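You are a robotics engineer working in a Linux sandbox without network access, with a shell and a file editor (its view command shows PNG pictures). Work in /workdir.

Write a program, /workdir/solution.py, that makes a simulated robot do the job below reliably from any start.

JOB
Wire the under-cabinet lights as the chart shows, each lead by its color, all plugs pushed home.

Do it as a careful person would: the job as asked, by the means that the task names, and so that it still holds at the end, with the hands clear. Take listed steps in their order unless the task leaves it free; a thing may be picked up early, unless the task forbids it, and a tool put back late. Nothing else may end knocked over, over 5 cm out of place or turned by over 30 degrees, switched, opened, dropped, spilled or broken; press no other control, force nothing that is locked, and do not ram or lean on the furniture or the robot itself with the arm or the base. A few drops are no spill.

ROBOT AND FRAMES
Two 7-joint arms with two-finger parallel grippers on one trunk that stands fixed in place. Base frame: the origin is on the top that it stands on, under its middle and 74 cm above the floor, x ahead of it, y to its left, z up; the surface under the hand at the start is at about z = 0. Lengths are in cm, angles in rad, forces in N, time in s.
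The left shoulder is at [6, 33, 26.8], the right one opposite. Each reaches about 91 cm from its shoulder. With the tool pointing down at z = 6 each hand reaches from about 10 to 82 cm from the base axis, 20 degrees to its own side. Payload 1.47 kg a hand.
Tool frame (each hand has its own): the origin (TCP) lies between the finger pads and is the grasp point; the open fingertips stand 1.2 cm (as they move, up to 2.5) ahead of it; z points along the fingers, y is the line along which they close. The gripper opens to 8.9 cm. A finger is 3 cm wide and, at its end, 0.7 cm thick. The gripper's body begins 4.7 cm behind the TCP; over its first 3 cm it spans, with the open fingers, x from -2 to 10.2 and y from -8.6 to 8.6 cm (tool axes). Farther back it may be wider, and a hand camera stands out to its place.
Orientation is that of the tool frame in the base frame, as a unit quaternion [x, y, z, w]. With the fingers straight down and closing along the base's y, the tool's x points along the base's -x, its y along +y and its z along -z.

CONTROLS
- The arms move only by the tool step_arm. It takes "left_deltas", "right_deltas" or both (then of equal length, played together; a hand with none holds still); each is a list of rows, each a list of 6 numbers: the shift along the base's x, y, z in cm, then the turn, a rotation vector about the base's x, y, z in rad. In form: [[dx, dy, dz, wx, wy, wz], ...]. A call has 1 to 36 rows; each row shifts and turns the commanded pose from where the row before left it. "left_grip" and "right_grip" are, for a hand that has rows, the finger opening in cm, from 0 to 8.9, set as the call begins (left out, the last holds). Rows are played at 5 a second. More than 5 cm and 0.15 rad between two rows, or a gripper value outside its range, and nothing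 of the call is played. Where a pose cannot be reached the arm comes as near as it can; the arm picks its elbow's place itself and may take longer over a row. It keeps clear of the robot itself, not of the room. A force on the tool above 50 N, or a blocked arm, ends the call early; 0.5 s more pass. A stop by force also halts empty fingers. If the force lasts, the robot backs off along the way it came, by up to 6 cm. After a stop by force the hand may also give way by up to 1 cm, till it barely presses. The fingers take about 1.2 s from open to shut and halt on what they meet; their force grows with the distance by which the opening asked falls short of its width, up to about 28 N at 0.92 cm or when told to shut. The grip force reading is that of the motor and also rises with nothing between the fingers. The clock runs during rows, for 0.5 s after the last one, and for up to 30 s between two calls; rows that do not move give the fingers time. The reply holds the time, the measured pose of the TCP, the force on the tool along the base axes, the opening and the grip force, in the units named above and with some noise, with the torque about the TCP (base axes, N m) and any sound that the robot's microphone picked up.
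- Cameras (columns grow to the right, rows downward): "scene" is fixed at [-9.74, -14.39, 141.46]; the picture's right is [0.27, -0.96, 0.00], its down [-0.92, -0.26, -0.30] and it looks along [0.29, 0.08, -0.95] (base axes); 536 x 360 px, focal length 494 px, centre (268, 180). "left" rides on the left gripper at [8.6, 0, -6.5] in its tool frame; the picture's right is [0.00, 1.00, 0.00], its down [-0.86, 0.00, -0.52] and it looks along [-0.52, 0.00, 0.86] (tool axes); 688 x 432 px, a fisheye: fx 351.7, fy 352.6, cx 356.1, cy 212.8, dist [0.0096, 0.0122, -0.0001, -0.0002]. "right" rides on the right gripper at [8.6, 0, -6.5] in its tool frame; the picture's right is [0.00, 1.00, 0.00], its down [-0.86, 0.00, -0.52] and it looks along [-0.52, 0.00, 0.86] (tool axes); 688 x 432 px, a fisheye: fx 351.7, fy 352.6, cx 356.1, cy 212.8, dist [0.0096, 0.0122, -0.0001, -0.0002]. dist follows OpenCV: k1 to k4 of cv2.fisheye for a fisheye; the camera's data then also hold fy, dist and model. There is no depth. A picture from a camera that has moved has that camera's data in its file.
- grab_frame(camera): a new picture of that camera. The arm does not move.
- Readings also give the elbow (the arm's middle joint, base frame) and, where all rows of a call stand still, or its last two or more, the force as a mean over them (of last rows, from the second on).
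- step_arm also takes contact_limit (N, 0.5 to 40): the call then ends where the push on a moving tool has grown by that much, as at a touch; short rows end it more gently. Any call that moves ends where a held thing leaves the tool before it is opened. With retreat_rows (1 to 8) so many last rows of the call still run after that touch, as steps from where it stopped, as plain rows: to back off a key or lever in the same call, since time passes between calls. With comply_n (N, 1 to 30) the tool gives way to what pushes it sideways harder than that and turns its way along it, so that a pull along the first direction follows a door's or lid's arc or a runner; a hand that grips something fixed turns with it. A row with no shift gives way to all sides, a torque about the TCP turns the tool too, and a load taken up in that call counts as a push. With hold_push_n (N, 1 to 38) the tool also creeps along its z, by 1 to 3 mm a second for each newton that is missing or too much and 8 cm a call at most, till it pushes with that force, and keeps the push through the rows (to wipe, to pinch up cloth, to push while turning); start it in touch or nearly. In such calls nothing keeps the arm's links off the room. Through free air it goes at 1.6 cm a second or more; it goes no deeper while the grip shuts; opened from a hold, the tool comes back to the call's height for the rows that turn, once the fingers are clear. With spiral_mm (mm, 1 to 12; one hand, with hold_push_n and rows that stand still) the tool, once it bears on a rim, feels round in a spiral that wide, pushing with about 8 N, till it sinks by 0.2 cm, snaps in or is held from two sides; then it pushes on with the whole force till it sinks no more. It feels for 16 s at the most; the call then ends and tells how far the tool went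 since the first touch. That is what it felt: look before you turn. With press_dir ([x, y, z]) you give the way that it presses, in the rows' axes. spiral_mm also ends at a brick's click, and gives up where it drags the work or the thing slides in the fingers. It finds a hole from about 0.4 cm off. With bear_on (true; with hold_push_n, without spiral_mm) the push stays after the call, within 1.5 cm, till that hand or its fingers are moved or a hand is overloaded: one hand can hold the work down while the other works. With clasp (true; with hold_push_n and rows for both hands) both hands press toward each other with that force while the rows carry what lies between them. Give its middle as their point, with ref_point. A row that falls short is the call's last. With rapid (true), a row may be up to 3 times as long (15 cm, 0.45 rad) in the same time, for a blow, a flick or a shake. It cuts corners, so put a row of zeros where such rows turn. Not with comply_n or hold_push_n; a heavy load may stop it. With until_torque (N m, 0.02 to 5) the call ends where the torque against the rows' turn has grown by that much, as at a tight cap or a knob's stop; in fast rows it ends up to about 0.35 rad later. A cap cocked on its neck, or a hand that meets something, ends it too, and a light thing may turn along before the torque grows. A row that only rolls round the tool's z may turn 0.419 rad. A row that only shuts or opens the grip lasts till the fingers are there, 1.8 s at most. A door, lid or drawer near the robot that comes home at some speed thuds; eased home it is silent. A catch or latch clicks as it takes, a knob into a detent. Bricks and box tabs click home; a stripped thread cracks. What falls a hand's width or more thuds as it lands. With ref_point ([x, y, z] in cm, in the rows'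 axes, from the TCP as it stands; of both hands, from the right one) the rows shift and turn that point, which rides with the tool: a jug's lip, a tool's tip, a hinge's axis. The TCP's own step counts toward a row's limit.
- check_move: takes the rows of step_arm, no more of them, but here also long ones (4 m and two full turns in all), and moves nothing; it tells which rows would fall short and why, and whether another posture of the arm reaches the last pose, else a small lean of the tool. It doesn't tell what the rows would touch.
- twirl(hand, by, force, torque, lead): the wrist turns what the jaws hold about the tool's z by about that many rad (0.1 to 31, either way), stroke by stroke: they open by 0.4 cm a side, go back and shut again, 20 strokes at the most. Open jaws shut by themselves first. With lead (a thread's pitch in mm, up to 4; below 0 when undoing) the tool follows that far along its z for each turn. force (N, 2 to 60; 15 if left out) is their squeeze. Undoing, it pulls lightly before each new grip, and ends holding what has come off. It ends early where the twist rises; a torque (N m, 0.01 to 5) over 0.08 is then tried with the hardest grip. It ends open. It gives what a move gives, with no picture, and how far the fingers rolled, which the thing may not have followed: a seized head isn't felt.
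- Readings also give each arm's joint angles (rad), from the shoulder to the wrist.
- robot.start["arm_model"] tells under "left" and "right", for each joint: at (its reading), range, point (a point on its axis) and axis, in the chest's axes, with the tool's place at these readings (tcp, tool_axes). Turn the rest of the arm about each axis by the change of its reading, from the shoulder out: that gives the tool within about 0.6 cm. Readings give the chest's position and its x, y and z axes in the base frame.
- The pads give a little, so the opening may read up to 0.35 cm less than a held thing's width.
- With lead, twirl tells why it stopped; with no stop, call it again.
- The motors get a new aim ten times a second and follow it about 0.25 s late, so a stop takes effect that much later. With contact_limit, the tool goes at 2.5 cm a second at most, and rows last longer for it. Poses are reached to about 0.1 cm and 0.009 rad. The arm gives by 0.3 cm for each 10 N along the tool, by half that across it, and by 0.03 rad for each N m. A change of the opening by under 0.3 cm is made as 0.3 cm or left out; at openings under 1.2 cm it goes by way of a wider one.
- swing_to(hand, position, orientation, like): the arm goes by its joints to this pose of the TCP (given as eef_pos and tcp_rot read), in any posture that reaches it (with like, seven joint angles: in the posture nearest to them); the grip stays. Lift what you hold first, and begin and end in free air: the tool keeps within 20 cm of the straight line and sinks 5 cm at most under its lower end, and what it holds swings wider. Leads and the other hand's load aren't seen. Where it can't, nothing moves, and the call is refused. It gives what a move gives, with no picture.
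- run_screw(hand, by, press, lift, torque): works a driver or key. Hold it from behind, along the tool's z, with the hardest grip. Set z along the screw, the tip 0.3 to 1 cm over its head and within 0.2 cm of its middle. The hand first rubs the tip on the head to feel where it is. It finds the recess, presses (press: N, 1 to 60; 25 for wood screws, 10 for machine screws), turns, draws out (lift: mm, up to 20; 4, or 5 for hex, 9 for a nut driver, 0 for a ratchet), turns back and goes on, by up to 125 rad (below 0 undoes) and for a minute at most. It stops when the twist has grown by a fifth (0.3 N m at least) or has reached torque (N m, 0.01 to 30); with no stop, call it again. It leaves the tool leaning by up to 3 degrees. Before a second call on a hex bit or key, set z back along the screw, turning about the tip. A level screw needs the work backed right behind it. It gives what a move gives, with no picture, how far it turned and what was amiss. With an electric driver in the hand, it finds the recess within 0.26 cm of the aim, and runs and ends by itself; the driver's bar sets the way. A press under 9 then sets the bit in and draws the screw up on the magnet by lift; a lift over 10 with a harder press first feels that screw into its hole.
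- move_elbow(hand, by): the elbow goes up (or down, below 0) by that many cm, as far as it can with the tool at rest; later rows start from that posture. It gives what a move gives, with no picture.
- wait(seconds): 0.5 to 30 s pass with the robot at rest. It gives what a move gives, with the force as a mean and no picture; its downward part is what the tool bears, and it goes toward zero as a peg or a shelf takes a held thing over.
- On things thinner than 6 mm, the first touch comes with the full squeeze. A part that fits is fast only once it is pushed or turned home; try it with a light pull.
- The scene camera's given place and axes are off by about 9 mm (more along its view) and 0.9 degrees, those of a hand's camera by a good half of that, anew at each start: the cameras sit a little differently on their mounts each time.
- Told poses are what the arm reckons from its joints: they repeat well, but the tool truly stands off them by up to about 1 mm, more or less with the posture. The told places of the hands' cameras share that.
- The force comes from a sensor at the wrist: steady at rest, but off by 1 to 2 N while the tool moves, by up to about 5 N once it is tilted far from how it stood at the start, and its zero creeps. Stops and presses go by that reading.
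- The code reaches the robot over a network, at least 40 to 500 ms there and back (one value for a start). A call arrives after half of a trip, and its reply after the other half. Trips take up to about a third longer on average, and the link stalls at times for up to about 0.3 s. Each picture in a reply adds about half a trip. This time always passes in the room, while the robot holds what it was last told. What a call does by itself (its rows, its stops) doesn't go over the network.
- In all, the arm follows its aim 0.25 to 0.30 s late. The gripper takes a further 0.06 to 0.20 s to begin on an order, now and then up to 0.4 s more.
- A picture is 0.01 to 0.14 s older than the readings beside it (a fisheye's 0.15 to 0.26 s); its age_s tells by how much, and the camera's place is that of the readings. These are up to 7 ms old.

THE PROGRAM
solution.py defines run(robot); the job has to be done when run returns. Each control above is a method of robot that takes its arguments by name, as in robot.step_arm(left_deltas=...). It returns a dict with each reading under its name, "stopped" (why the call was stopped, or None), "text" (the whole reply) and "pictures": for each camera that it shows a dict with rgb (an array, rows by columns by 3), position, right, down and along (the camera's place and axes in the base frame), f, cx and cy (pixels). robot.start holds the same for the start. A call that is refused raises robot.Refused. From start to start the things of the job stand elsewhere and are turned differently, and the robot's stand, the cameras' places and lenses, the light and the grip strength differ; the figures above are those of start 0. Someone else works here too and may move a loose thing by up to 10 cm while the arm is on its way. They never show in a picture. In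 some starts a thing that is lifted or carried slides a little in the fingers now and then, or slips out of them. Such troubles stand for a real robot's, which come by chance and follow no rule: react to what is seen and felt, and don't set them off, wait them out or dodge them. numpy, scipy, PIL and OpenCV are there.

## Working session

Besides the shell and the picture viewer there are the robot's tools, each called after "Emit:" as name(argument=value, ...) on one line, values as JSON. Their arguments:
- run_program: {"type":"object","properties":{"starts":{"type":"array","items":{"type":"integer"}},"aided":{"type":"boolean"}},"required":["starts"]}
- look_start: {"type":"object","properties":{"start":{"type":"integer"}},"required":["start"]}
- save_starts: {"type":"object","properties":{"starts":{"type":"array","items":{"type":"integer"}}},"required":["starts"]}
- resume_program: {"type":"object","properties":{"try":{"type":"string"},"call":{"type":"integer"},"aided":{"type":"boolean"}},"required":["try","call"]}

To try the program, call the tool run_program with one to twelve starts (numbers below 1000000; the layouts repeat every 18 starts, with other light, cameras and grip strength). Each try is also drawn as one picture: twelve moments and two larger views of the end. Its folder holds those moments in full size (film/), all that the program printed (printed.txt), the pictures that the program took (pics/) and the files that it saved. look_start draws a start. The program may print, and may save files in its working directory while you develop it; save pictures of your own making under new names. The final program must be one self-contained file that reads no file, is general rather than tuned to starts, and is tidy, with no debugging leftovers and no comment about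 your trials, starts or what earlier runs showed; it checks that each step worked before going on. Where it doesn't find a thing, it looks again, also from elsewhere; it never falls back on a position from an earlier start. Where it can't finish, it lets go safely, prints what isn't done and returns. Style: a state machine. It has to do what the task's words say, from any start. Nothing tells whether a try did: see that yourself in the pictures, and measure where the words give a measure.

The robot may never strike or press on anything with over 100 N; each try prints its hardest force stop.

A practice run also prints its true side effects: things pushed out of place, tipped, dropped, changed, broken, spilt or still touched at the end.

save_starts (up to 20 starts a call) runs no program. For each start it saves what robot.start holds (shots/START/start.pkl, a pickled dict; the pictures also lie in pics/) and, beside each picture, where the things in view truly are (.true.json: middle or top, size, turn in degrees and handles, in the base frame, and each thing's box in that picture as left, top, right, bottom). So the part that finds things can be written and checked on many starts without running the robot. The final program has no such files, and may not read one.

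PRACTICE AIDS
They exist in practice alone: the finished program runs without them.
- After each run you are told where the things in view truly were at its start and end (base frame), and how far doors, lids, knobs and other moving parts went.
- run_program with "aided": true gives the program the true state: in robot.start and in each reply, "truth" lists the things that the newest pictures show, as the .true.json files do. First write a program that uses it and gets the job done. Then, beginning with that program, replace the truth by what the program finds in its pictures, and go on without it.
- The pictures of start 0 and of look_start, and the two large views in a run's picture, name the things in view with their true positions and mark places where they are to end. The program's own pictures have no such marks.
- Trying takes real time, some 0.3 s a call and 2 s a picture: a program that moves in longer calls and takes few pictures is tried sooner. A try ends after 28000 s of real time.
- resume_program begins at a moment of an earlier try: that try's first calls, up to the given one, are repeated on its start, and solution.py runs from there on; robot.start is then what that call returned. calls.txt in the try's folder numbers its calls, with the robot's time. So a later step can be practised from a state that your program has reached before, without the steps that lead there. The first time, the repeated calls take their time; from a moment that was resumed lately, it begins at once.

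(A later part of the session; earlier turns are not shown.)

Emit:
run_program(starts=[400,401,402,403,404,405,406,407,408,409,410,411])

```text
start 400: the program ran to its end; ended at 905 s after 375 calls; force stops 0; side effects: none; picture: runs/031_start400/film.png
truly, at the start (base frame, cm): yellow lead middle [23.0, 38.3, 0.3]; yellow plug middle [34.7, 36.4, 0.6], turned -114.0 degrees; yellow plug middle [32.2, 30.9, 0.6], turned -114.0 degrees; black lead middle [25.5, 15.2, 0.3]; black plug middle [37.0, 17.4, 0.6], turned -94.0 degrees; black plug middle [36.6, 11.5, 0.6], turned -94.0 degrees; red lead middle [21.5, -5.6, 0.3]; red plug middle [31.8, 0.2, 0.6], turned -75.0 degrees; red plug middle [33.3, -5.7, 0.6], turned -75.0 degrees; blue lead middle [25.3, -13.0, 0.4]; blue plug middle [36.7, -15.9, 0.6], turned -118.0 degrees; blue plug middle [33.9, -21.2, 0.6], turned -119.0 degrees; green lead middle [17.8, -23.6, 0.3]; green plug middle [29.3, -26.1, 0.6], turned -117.0 degrees; green plug middle [26.5, -31.4, 0.6], turned -117.0 degrees; wiring chart middle [70.9, 2.0, 13.3], turned -90.0 degrees
truly, at the end (base frame, cm): yellow lead middle [31.5, 22.4, 1.9]; yellow plug middle [41.1, 34.5, 3.2], turned -90.0 degrees; yellow plug middle [41.1, 10.1, 3.2], turned -90.0 degrees; black lead middle [30.0, 19.6, 1.5]; black plug middle [41.1, 24.5, 3.2], turned -91.0 degrees; black plug middle [41.1, 14.3, 3.2], turned -90.0 degrees; red lead middle [31.5, -0.5, 1.7]; red plug middle [41.1, 1.7, 3.2], turned -90.0 degrees; red plug middle [41.1, -8.0, 3.2], turned -91.0 degrees; blue lead middle [31.3, -5.5, 2.2]; blue plug middle [41.1, 5.9, 3.2], turned -90.0 degrees; blue plug middle [41.1, -16.9, 3.2], turned -91.0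 degrees; green lead middle [29.9, -25.6, 1.7]; green plug middle [41.1, -21.1, 3.2], turned -90.0 degrees; green plug middle [41.1, -30.5, 3.3], turned -90.0 degrees; bumper holder middle [17.0, 87.2, 0.8], turned 0.0 degrees
All 10 plugs are home.

start 401: the program ran to its end; ended at 776 s after 348 calls; force stops 0; side effects: none; picture: runs/031_start401/film.png
truly, at the start (base frame, cm): yellow lead middle [23.4, 47.4, 0.3]; yellow plug middle [35.2, 47.4, 0.6], turned -105.0 degrees; yellow plug middle [33.6, 41.6, 0.6], turned -105.0 degrees; black lead middle [15.1, 19.5, 0.3]; black plug middle [26.3, 22.9, 0.6], turned -88.0 degrees; black plug middle [26.5, 16.9, 0.6], turned -88.0 degrees; red lead middle [23.8, 3.4, 0.4]; red plug middle [31.3, 12.3, 0.6], turned -55.0 degrees; red plug middle [35.0, 7.5, 0.6], turned -54.0 degrees; blue lead middle [22.9, 1.0, 0.5]; blue plug middle [35.1, 3.3, 0.7], turned -91.0 degrees; blue plug middle [33.4, -2.8, 0.6], turned -91.0 degrees; green lead middle [16.1, -12.1, 0.3]; green plug middle [27.8, -10.4, 0.6], turned -97.0 degrees; green plug middle [27.1, -16.4, 0.6], turned -97.0 degrees; wiring chart middle [70.9, 12.0, 13.3], turned -90.0 degrees
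truly, at the end (base frame, cm): yellow lead middle [31.5, 32.2, 2.0]; yellow plug middle [41.1, 44.4, 3.2], turned -88.0 degrees; yellow plug middle [41.1, 20.1, 3.2], turned -90.0 degrees; black lead middle [30.0, 29.3, 1.5]; black plug middle [41.1, 34.5, 3.2], turned -90.0 degrees; black plug middle [41.1, 24.3, 3.2], turned -90.0 degrees; red lead middle [29.9, 7.2, 1.6]; red plug middle [41.1, 11.7, 3.2], turned -90.0 degrees; red plug middle [41.1, 2.0, 3.3], turned -90.0 degrees; blue lead middle [31.2, 4.5, 1.7]; blue plug middle [41.1, 15.9, 3.2], turned -90.0 degrees; blue plug middle [41.1, -6.9, 3.2], turned -90.0 degrees; green lead middle [29.9, -15.8, 1.6]; green plug middle [41.1, -11.1, 3.2], turned -89.0 degrees; green plug middle [41.1, -20.6, 3.2], turned -88.0 degrees
All 10 plugs are home.

start 402: the program ran to its end; ended at 830 s after 360 calls; force stops 0; side effects: none; picture: runs/031_start402/film.png
truly, at the start (base frame, cm): yellow lead middle [15.9, 21.8, 0.3]; yellow plug middle [27.5, 24.1, 0.6], turned -93.0 degrees; yellow plug middle [27.2, 18.1, 0.6], turned -93.0 degrees; black lead middle [26.0, 14.3, 0.3]; black plug middle [37.5, 17.2, 0.6], turned -92.0 degrees; black plug middle [37.3, 11.2, 0.6], turned -92.0 degrees; red lead middle [21.5, -4.3, 0.3]; red plug middle [31.8, 0.9, 0.6], turned -79.0 degrees; red plug middle [33.5, -4.8, 0.6], turned -79.0 degrees; blue lead middle [17.5, -10.7, 0.4]; blue plug middle [28.7, -14.6, 0.6], turned -123.0 degrees; blue plug middle [25.2, -19.3, 0.6], turned -124.0 degrees; green lead middle [23.7, -41.4, 0.3]; green plug middle [34.3, -36.3, 0.6], turned -79.0 degrees; green plug middle [35.4, -42.2, 0.6], turned -79.0 degrees; wiring chart middle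 [70.9, -8.0, 13.3], turned -90.0 degrees
truly, at the end (base frame, cm): yellow lead middle [31.5, 12.4, 1.9]; yellow plug middle [41.1, 24.5, 3.2], turned -90.0 degrees; yellow plug middle [41.1, 0.1, 3.2], turned -90.0 degrees; black lead middle [30.0, 9.1, 1.5]; black plug middle [41.1, 14.5, 3.2], turned -90.0 degrees; black plug middle [41.1, 4.3, 3.2], turned -90.0 degrees; red lead middle [32.2, -16.5, 1.4]; red plug middle [41.1, -8.3, 3.2], turned -90.0 degrees; red plug middle [41.1, -18.0, 3.2], turned -90.0 degrees; blue lead middle [31.2, -15.5, 2.0]; blue plug middle [41.1, -4.1, 3.3], turned -90.0 degrees; blue plug middle [41.1, -26.9, 3.2], turned -90.0 degrees; green lead middle [29.9, -35.6, 1.6]; green plug middle [41.1, -31.1, 3.2], turned -90.0 degrees; green plug middle [41.1, -40.5, 3.2], turned -91.0 degrees; bumper holder middle [17.0, 77.2, 0.8], turned 0.0 degrees
All 10 plugs are home.

start 403: the program ran to its end; ended at 768 s after 346 calls; force stops 0; side effects: none; picture: runs/031_start403/film.png
truly, at the start (base frame, cm): yellow lead middle [23.9, 33.9, 0.3]; yellow plug middle [34.8, 38.3, 0.6], turned -82.0 degrees; yellow plug middle [35.6, 32.4, 0.6], turned -82.0 degrees; black lead middle [19.0, 20.2, 0.3]; black plug middle [30.6, 18.1, 0.6], turned -115.0 degrees; black plug middle [28.0, 12.7, 0.6], turned -115.0 degrees; red lead middle [22.2, -3.0, 0.3]; red plug middle [33.3, 1.2, 0.6], turned -84.0 degrees; red plug middle [33.9, -4.8, 0.6], turned -84.0 degrees; blue lead middle [19.5, -18.0, 0.4]; blue plug middle [26.4, -7.8, 0.7], turned -49.0 degrees; blue plug middle [31.5, -15.6, 0.7], turned -61.0 degrees; green lead middle [24.1, -18.5, 0.4]; green plug middle [35.1, -22.7,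 0.6], turned -126.0 degrees; green plug middle [31.6, -27.6, 0.6], turned -125.0 degrees; wiring chart middle [71.3, 0.6, 13.3], turned -89.0 degrees
truly, at the end (base frame, cm): yellow lead middle [31.5, 22.3, 2.1]; yellow plug middle [41.1, 34.5, 3.3], turned -90.0 degrees; yellow plug middle [41.1, 10.1, 3.2], turned -90.0 degrees; black lead middle [30.0, 19.5, 1.5]; black plug middle [41.1, 24.5, 3.2], turned -91.0 degrees; black plug middle [41.1, 14.3, 3.2], turned -91.0 degrees; red lead middle [30.0, -2.6, 1.4]; red plug middle [41.1, 1.7, 3.2], turned -90.0 degrees; red plug middle [41.1, -8.0, 3.2], turned -90.0 degrees; blue lead middle [31.6, -7.2, 1.8]; blue plug middle [41.1, 5.9, 3.2], turned -90.0 degrees; blue plug middle [41.1, -16.9, 3.2], turned -90.0 degrees; green lead middle [31.1, -22.1, 1.5]; green plug middle [41.1, -21.1, 3.2], turned -90.0 degrees; green plug middle [41.1, -30.5, 3.2], turned -90.0 degrees; bumper holder middle [17.0, 87.2, 0.8], turned 0.0 degrees
All 10 plugs are home.

start 404: the program ran to its end; ended at 821 s after 365 calls; force stops 0; side effects: none; picture: runs/031_start404/film.png
truly, at the start (base frame, cm): yellow lead middle [26.4, 33.0, 0.3]; yellow plug middle [37.1, 38.0, 0.6], turned -79.0 degrees; yellow plug middle [38.2, 32.1, 0.6], turned -79.0 degrees; black lead middle [22.2, 18.4, 0.3]; black plug middle [33.7, 16.0, 0.6], turned -116.0 degrees; black plug middle [31.1, 10.7, 0.6], turned -116.0 degrees; red lead middle [21.8, -0.3, 0.3]; red plug middle [33.3, 2.6, 0.6], turned -90.0 degrees; red plug middle [33.2, -3.4, 0.6], turned -90.0 degrees; blue lead middle [17.7, -9.4, 0.3]; blue plug middle [29.4, -7.5, 0.6], turned -95.0 degrees; blue plug middle [28.8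, -13.4, 0.6], turned -95.0 degrees; green lead middle [15.5, -21.7, 0.3]; green plug middle [27.3, -22.2, 0.6], turned -107.0 degrees; green plug middle [25.5, -27.9, 0.6], turned -107.0 degrees; wiring chart middle [71.3, 5.3, 13.3], turned -90.0 degrees
truly, at the end (base frame, cm): yellow lead middle [31.5, 22.3, 1.9]; yellow plug middle [41.1, 34.5, 3.2], turned -90.0 degrees; yellow plug middle [41.1, 10.1, 3.2], turned -90.0 degrees; black lead middle [30.0, 19.4, 1.5]; black plug middle [41.1, 24.5, 3.2], turned -90.0 degrees; black plug middle [41.1, 14.3, 3.2], turned -90.0 degrees; red lead middle [29.9, -2.7, 1.5]; red plug middle [41.1, 1.7, 3.2], turned -90.0 degrees; red plug middle [41.1, -8.0, 3.2], turned -90.0 degrees; blue lead middle [31.2, -5.5, 1.9]; blue plug middle [41.1, 5.9, 3.2], turned -90.0 degrees; blue plug middle [41.1, -16.9, 3.2], turned -90.0 degrees; green lead middle [29.9, -25.6, 1.7]; green plug middle [41.1, -21.1, 3.2], turned -90.0 degrees; green plug middle [41.1, -30.5, 3.3], turned -90.0 degrees; bumper holder middle [17.0, 87.2, 0.8], turned 0.0 degrees
All 10 plugs are home.

start 405: the program ran to its end; ended at 794 s after 348 calls; force stops 0; side effects: none; picture: runs/031_start405/film.png
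truly, at the start (base frame, cm): yellow lead middle [25.6, 40.9, 0.3]; yellow plug middle [37.4, 41.6, 0.6], turned -101.0 degrees; yellow plug middle [36.2, 35.7, 0.6], turned -101.0 degrees; black lead middle [22.7, 31.2, 0.3]; black plug middle [34.5, 32.1, 0.6], turned -101.0 degrees; black plug middle [33.4, 26.2, 0.6], turned -101.0 degrees; red lead middle [24.9, 11.7, 0.3]; red plug middle [35.1, 17.7, 0.6], turned -74.0 degrees; red plug middle [36.7, 11.9, 0.6], turned -74.0 degrees; blue lead middle [19.8, -4.3, 0.4]; blue plug middle [30.8, 0.2, 0.6], turned -84.0 degrees; blue plug middle [31.5, -5.8, 0.6], turned -83.0 degrees; green lead middle [25.7, -7.7, 0.3]; green plug middle [36.5, -12.5, 0.6], turned -129.0 degrees; green plug middle [32.7, -17.2, 0.6], turned -127.0 degrees; electrical box middle [73.0, 59.0, 3.5], turned -80.0 degrees
truly, at the end (base frame, cm): yellow lead middle [31.5, 32.3, 1.9]; yellow plug middle [41.1, 44.5, 3.2], turned -89.0 degrees; yellow plug middle [41.1, 20.1, 3.2], turned -90.0 degrees; black lead middle [30.0, 29.0, 1.5]; black plug middle [41.1, 34.5, 3.2], turned -90.0 degrees; black plug middle [41.1, 24.3, 3.2], turned -90.0 degrees; red lead middle [29.9, 6.9, 1.5]; red plug middle [41.1, 11.7, 3.2], turned -90.0 degrees; red plug middle [41.1, 2.0, 3.2], turned -89.0 degrees; blue lead middle [31.2, 4.5, 2.0]; blue plug middle [41.1, 15.9, 3.2], turned -90.0 degrees; blue plug middle [41.1, -6.9, 3.2], turned -90.0 degrees; green lead middle [29.9, -16.1, 1.5]; green plug middle [41.1, -11.1, 3.2], turned -90.0 degrees; green plug middle [41.1, -20.5, 3.2], turned -89.0 degrees
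All 10 plugs are home.

start 406: the program ran to its end; ended at 890 s after 366 calls; force stops 0; side effects: none; picture: runs/031_start406/film.png
truly, at the start (base frame, cm): yellow lead middle [13.2, 16.4, 0.3]; yellow plug middle [24.8, 18.8, 0.6], turned -93.0 degrees; yellow plug middle [24.5, 12.8, 0.6], turned -93.0 degrees; black lead middle [13.4, 7.1, 0.4]; black plug middle [25.0, 9.6, 0.6], turned -92.0 degrees; black plug middle [24.6, 3.6, 0.7], turned -93.0 degrees; red lead middle [21.5, -0.8, 0.3]; red plug middle [32.3, -5.6, 0.6], turned -129.0 degrees; red plug middle [28.6, -10.3, 0.6], turned -129.0 degrees; blue lead middle [21.4, -20.9, 0.3]; blue plug middle [32.5, -18.5, 0.6], turned -95.0 degrees; blue plug middle [33.1, -24.5, 0.6], turned -94.0 degrees; green lead middle [13.6, -20.9, 0.4]; green plug middle [25.4, -19.1, 0.6], turned -96.0 degrees; green plug middle [24.5, -25.0, 0.6], turned -92.0 degrees; wiring chart middle [65.9, -3.0, 13.3], turned -90.0 degrees
truly, at the end (base frame, cm): yellow lead middle [26.5, 17.4, 1.6]; yellow plug middle [36.1, 29.5, 3.2], turned -91.0 degrees; yellow plug middle [36.1, 5.1, 3.2], turned -91.0 degrees; black lead middle [24.9, 14.7, 1.6]; black plug middle [36.1, 19.5, 3.2], turned -91.0 degrees; black plug middle [36.1, 9.3, 3.2], turned -91.0 degrees; red lead middle [24.9, -8.2, 1.4]; red plug middle [36.1, -3.3, 3.2], turned -90.0 degrees; red plug middle [36.1, -13.0, 3.2], turned -90.0 degrees; blue lead middle [26.2, -10.5, 1.9]; blue plug middle [36.1, 0.9, 3.2], turned -90.0 degrees; blue plug middle [36.1, -21.9, 3.2], turned -90.0 degrees; green lead middle [24.9, -31.0, 1.7]; green plug middle [36.1, -26.1, 3.3], turned -90.0 degrees; green plug middle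 [36.1, -35.5, 3.2], turned -90.0 degrees; bumper holder middle [12.0, 82.2, 0.8], turned 0.0 degrees
All 10 plugs are home.

start 407: the program ran to its end; ended at 812 s after 346 calls; force stops 0; side effects: none; picture: runs/031_start407/film.png
truly, at the start (base frame, cm): yellow lead middle [23.6, 31.9, 0.3]; yellow plug middle [35.2, 29.7, 0.6], turned -115.0 degrees; yellow plug middle [32.7, 24.3, 0.6], turned -115.0 degrees; black lead middle [24.4, 17.9, 0.3]; black plug middle [36.1, 18.7, 0.6], turned -101.0 degrees; black plug middle [35.0, 12.8, 0.6], turned -101.0 degrees; red lead middle [22.0, -2.9, 0.3]; red plug middle [29.4, 6.3, 0.6], turned -53.0 degrees; red plug middle [32.9, 1.5, 0.6], turned -53.0 degrees; blue lead middle [20.2, -13.4, 0.3]; blue plug middle [33.4, -13.3, 0.6], turned -96.0 degrees; blue plug middle [29.1, -16.8, 0.6], turned -84.0 degrees; green lead middle [22.5, -23.2, 0.3]; green plug middle [33.2, -26.8, 0.6], turned -123.0 degrees; green plug middle [30.8, -32.2, 0.6], turned -127.0 degrees; wiring chart middle [70.9, 2.0, 13.3], turned -90.0 degrees
truly, at the end (base frame, cm): yellow lead middle [31.5, 22.4, 1.9]; yellow plug middle [41.1, 34.5, 3.2], turned -90.0 degrees; yellow plug middle [41.1, 10.1, 3.2], turned -91.0 degrees; black lead middle [30.0, 19.0, 1.5]; black plug middle [41.1, 24.5, 3.3], turned -90.0 degrees; black plug middle [41.1, 14.3, 3.2], turned -90.0 degrees; red lead middle [29.9, -3.1, 1.6]; red plug middle [41.1, 1.7, 3.2], turned -90.0 degrees; red plug middle [41.1, -8.0, 3.2], turned -90.0 degrees; blue lead middle [31.3, -5.4, 1.6]; blue plug middle [41.1, 5.9, 3.2], turned -90.0 degrees; blue plug middle [41.1, -16.9, 3.2], turned -90.0 degrees; green lead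 middle [29.9, -25.6, 1.6]; green plug middle [41.1, -21.1, 3.2], turned -90.0 degrees; green plug middle [41.1, -30.5, 3.2], turned -90.0 degrees; bumper holder middle [17.0, 87.2, 0.8], turned 0.0 degrees
All 10 plugs are home.

start 408: the program ran to its end; ended at 884 s after 362 calls; force stops 0; side effects: none; picture: runs/031_start408/film.png
truly, at the start (base frame, cm): yellow lead middle [23.8, 35.8, 0.3]; yellow plug middle [35.0, 32.4, 0.6], turned -122.0 degrees; yellow plug middle [31.9, 27.3, 0.6], turned -122.0 degrees; black lead middle [20.2, 7.3, 0.6]; black plug middle [28.4, 15.9, 0.6], turned -57.0 degrees; black plug middle [31.4, 10.6, 0.7], turned -59.0 degrees; red lead middle [26.3, 5.9, 0.4]; red plug middle [37.8, 3.6, 0.6], turned -115.0 degrees; red plug middle [35.3, -1.8, 0.6], turned -116.0 degrees; blue lead middle [18.7, -6.7, 0.3]; blue plug middle [30.5, -6.0, 0.6], turned -101.0 degrees; blue plug middle [29.3, -11.9, 0.6], turned -101.0 degrees; green lead middle [25.7, -25.0, 0.3]; green plug middle [37.2, -22.7, 0.6], turned -94.0 degrees; green plug middle [36.9, -28.7, 0.6], turned -94.0 degrees; wiring chart middle [70.9, 2.0, 13.3], turned -90.0 degrees
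truly, at the end (base frame, cm): yellow lead middle [31.5, 22.2, 1.8]; yellow plug middle [41.1, 34.4, 3.2], turned -89.0 degrees; yellow plug middle [41.1, 10.1, 3.2], turned -90.0 degrees; black lead middle [32.9, 13.8, 1.8]; black plug middle [41.1, 24.5, 3.2], turned -89.0 degrees; black plug middle [41.1, 14.3, 3.2], turned -89.0 degrees; red lead middle [30.8, 0.2, 1.6]; red plug middle [41.1, 1.7, 3.2], turned -90.0 degrees; red plug middle [41.1, -8.0, 3.2], turned -91.0 degrees; blue lead middle [31.2, -5.5, 1.8]; blue plug middle [41.1, 5.9, 3.3], turned -90.0 degrees; blue plug middle [41.1, -16.9, 3.2], turned -91.0 degrees; green lead middle [29.9, -25.9, 1.6]; green plug middle [41.1, -21.1, 3.2], turned -90.0 degrees; green plug middle [41.1, -30.5, 3.2], turned -91.0 degrees; bumper holder middle [17.0, 87.2, 0.8], turned 0.0 degrees
All 10 plugs are home.

start 409: the program ran to its end; ended at 1041 s after 413 calls; force stops 0; side effects: none; picture: runs/031_start409/film.png
truly, at the start (base frame, cm): yellow lead middle [22.6, 18.2, 0.3]; yellow plug middle [32.2, 24.9, 0.6], turned -70.0 degrees; yellow plug middle [34.3, 19.3, 0.6], turned -70.0 degrees; black lead middle [25.9, 6.6, 0.3]; black plug middle [36.8, 11.1, 0.6], turned -83.0 degrees; black plug middle [37.6, 5.1, 0.6], turned -83.0 degrees; red lead middle [23.6, -8.5, 0.4]; red plug middle [32.3, -0.1, 0.6], turned -60.0 degrees; red plug middle [34.5, -5.0, 0.6], turned -59.0 degrees; blue lead middle [24.4, -18.5, 0.5]; blue plug middle [36.0, -18.9, 0.6], turned -105.0 degrees; blue plug middle [34.6, -24.7, 0.6], turned -106.0 degrees; green lead middle [23.7, -37.4, 0.3]; green plug middle [34.2, -32.0, 0.6], turned -78.0 degrees; green plug middle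 [35.5, -37.9, 0.6], turned -78.0 degrees; wiring chart middle [70.9, -3.0, 13.3], turned -90.0 degrees
truly, at the end (base frame, cm): yellow lead middle [32.1, 15.9, 2.1]; yellow plug middle [41.1, 29.5, 3.2], turned -90.0 degrees; yellow plug middle [41.1, 5.1, 3.3], turned -90.0 degrees; black lead middle [30.0, 14.5, 1.5]; black plug middle [41.1, 19.5, 3.2], turned -90.0 degrees; black plug middle [41.1, 9.3, 3.2], turned -90.0 degrees; red lead middle [31.7, -5.4, 1.8]; red plug middle [41.1, -3.3, 3.2], turned -90.0 degrees; red plug middle [41.1, -13.0, 3.2], turned -90.0 degrees; blue lead middle [31.3, -10.5, 2.1]; blue plug middle [41.1, 0.9, 3.2], turned -90.0 degrees; blue plug middle [41.1, -21.9, 3.2], turned -90.0 degrees; green lead middle [29.9, -30.6, 1.6]; green plug middle [41.1, -26.1, 3.2], turned -90.0 degrees; green plug middle [41.1, -35.5, 3.2], turned -91.0 degrees; bumper holder middle [17.0, 82.2, 0.8], turned 0.0 degrees
All 10 plugs are home.

start 410: the program ran to its end; ended at 956 s after 352 calls; force stops 0; side effects: none; picture: runs/031_start410/film.png
truly, at the start (base frame, cm): yellow lead middle [25.2, 34.4, 0.3]; yellow plug middle [32.6, 43.6, 0.6], turned -53.0 degrees; yellow plug middle [36.2, 38.8, 0.6], turned -53.0 degrees; black lead middle [21.2, 16.8, 0.4]; black plug middle [29.8, 24.7, 0.6], turned -60.0 degrees; black plug middle [32.7, 19.6, 0.6], turned -64.0 degrees; red lead middle [20.7, 10.3, 0.3]; red plug middle [32.0, 12.2, 0.6], turned -96.0 degrees; red plug middle [32.2, 6.5, 0.6], turned -95.0 degrees; blue lead middle [22.6, -0.7, 0.3]; blue plug middle [34.0, 2.2, 0.6], turned -91.0 degrees; blue plug middle [34.0, -3.8, 0.6], turned -91.0 degrees; green lead middle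 [12.4, -10.3, 0.3]; green plug middle [24.2, -10.0, 0.6], turned -104.0 degrees; green plug middle [22.8, -15.9, 0.6], turned -104.0 degrees; electrical box middle [73.0, 59.0, 3.5], turned -80.0 degrees
truly, at the end (base frame, cm): yellow lead middle [31.5, 32.3, 1.9]; yellow plug middle [41.1, 44.5, 3.2], turned -89.0 degrees; yellow plug middle [41.1, 20.1, 3.2], turned -90.0 degrees; black lead middle [30.0, 29.5, 1.4]; black plug middle [41.1, 34.5, 3.2], turned -90.0 degrees; black plug middle [41.1, 24.3, 3.2], turned -90.0 degrees; red lead middle [29.9, 7.3, 1.5]; red plug middle [41.1, 11.7, 3.2], turned -90.0 degrees; red plug middle [41.1, 2.0, 3.2], turned -90.0 degrees; blue lead middle [31.2, 4.4, 1.9]; blue plug middle [41.1, 15.9, 3.2], turned -90.0 degrees; blue plug middle [41.1, -6.9, 3.2], turned -90.0 degrees; green lead middle [29.9, -15.7, 1.7]; green plug middle [41.1, -11.1, 3.2], turned -90.0 degrees; green plug middle [41.1, -20.5, 3.3], turned -90.0 degrees
All 10 plugs are home.

start 411: the program ran to its end; ended at 850 s after 376 calls; force stops 0; side effects: none; picture: runs/031_start411/film.png
truly, at the start (base frame, cm): yellow lead middle [22.0, 16.5, 0.3]; yellow plug middle [29.9, 25.2, 0.6], turned -55.0 degrees; yellow plug middle [33.3, 20.3, 0.6], turned -56.0 degrees; black lead middle [19.2, 7.7, 0.4]; black plug middle [28.5, 14.8, 0.6], turned -66.0 degrees; black plug middle [30.9, 9.4, 0.6], turned -69.0 degrees; red lead middle [26.2, -8.9, 0.3]; red plug middle [36.9, -3.8, 0.6], turned -79.0 degrees; red plug middle [38.0, -9.7, 0.6], turned -79.0 degrees; blue lead middle [26.3, -27.5, 0.4]; blue plug middle [35.0, -19.2, 0.6], turned -59.0 degrees; blue plug middle [37.5, -24.7, 0.6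], turned -61.0 degrees; green lead middle [22.6, -33.2, 0.3]; green plug middle [33.9, -35.4, 0.6], turned -115.0 degrees; green plug middle [32.3, -40.1, 0.6], turned -113.0 degrees; wiring chart middle [71.4, -1.8, 13.3], turned -90.0 degrees
truly, at the end (base frame, cm): yellow lead middle [31.5, 17.4, 1.9]; yellow plug middle [41.1, 29.5, 3.2], turned -90.0 degrees; yellow plug middle [41.1, 5.1, 3.2], turned -91.0 degrees; black lead middle [30.0, 14.1, 1.5]; black plug middle [41.1, 19.5, 3.2], turned -91.0 degrees; black plug middle [41.1, 9.3, 3.2], turned -90.0 degrees; red lead middle [29.9, -8.5, 1.5]; red plug middle [41.1, -3.3, 3.2], turned -90.0 degrees; red plug middle [41.1, -13.0, 3.2], turned -89.0 degrees; blue lead middle [31.3, -11.2, 2.0]; blue plug middle [41.1, 0.9, 3.2], turned -90.0 degrees; blue plug middle [41.1, -21.9, 3.3], turned -91.0 degrees; green lead middle [30.3, -32.3, 1.4]; green plug middle [41.1, -26.1, 3.2], turned -89.0 degrees; green plug middle [41.1, -35.5, 3.2], turned -90.0 degrees; bumper holder middle [17.0, 82.2, 0.8], turned 0.0 degrees
All 10 plugs are home.
```

View /workdir/runs/031_start409/film.png

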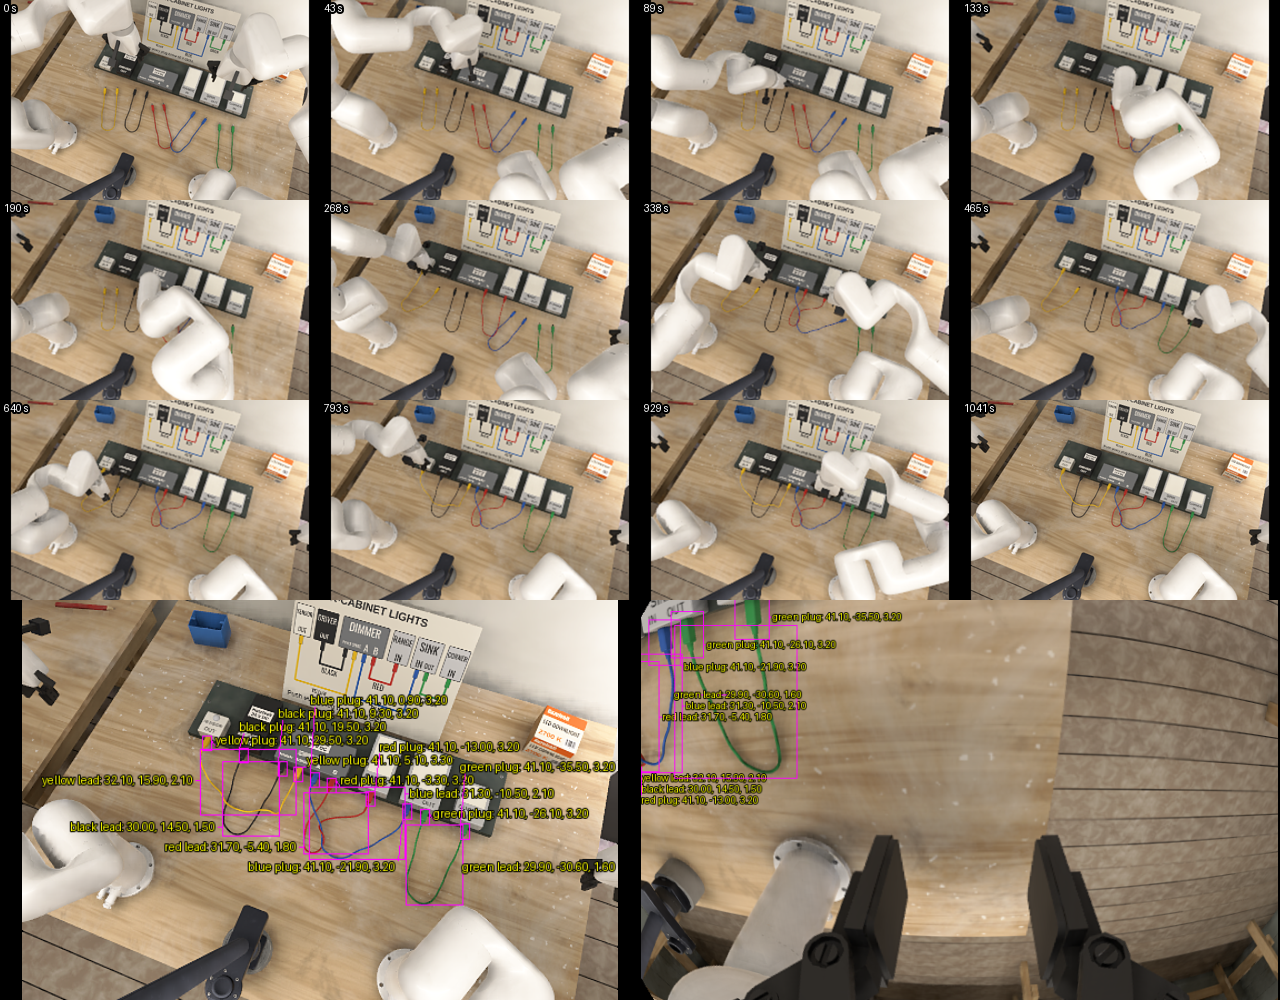

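```bash
cd /workdir; ls runs/031_start409 runs/031_start409/film; for d in runs/031_*; do echo $d $(cat $d/printed.txt | tr '\n' ' ') $(grep -c -i snap $d/calls.txt) $(grep -c -i 'pop' $d/calls.txt) $(grep -c -i 'thud' $d/calls.txt); done; head -5 runs/031_start409/calls.txt
```

```text
runs/031_start409:
calls.txt
film
film.png
pics
printed.txt
solution.py

runs/031_start409/film:
00_0s.png
01_43s.png
02_89s.png
03_133s.png
04_190s.png
05_268s.png
06_338s.png
07_465s.png
08_640s.png
09_793s.png
10_929s.png
11_1041s.png
runs/031_start400 All 10 plugs are home. 0 0 0
runs/031_start401 All 10 plugs are home. 0 0 0
runs/031_start402 All 10 plugs are home. 0 0 0
runs/031_start403 All 10 plugs are home. 0 0 0
runs/031_start404 All 10 plugs are home. 0 0 0
runs/031_start405 All 10 plugs are home. 0 0 0
runs/031_start406 All 10 plugs are home. 0 0 0
runs/031_start407 All 10 plugs are home. 0 0 0
runs/031_start408 All 10 plugs are home. 0 0 0
runs/031_start409 All 10 plugs are home. 0 0 0
runs/031_start410 All 10 plugs are home. 0 0 0
runs/031_start411 All 10 plugs are home. 0 0 0
1 1.7 s step_arm
2 3.6 s step_arm
3 6.8 s swing_to
4 10.2 s swing_to
5 14.0 s step_arm
```

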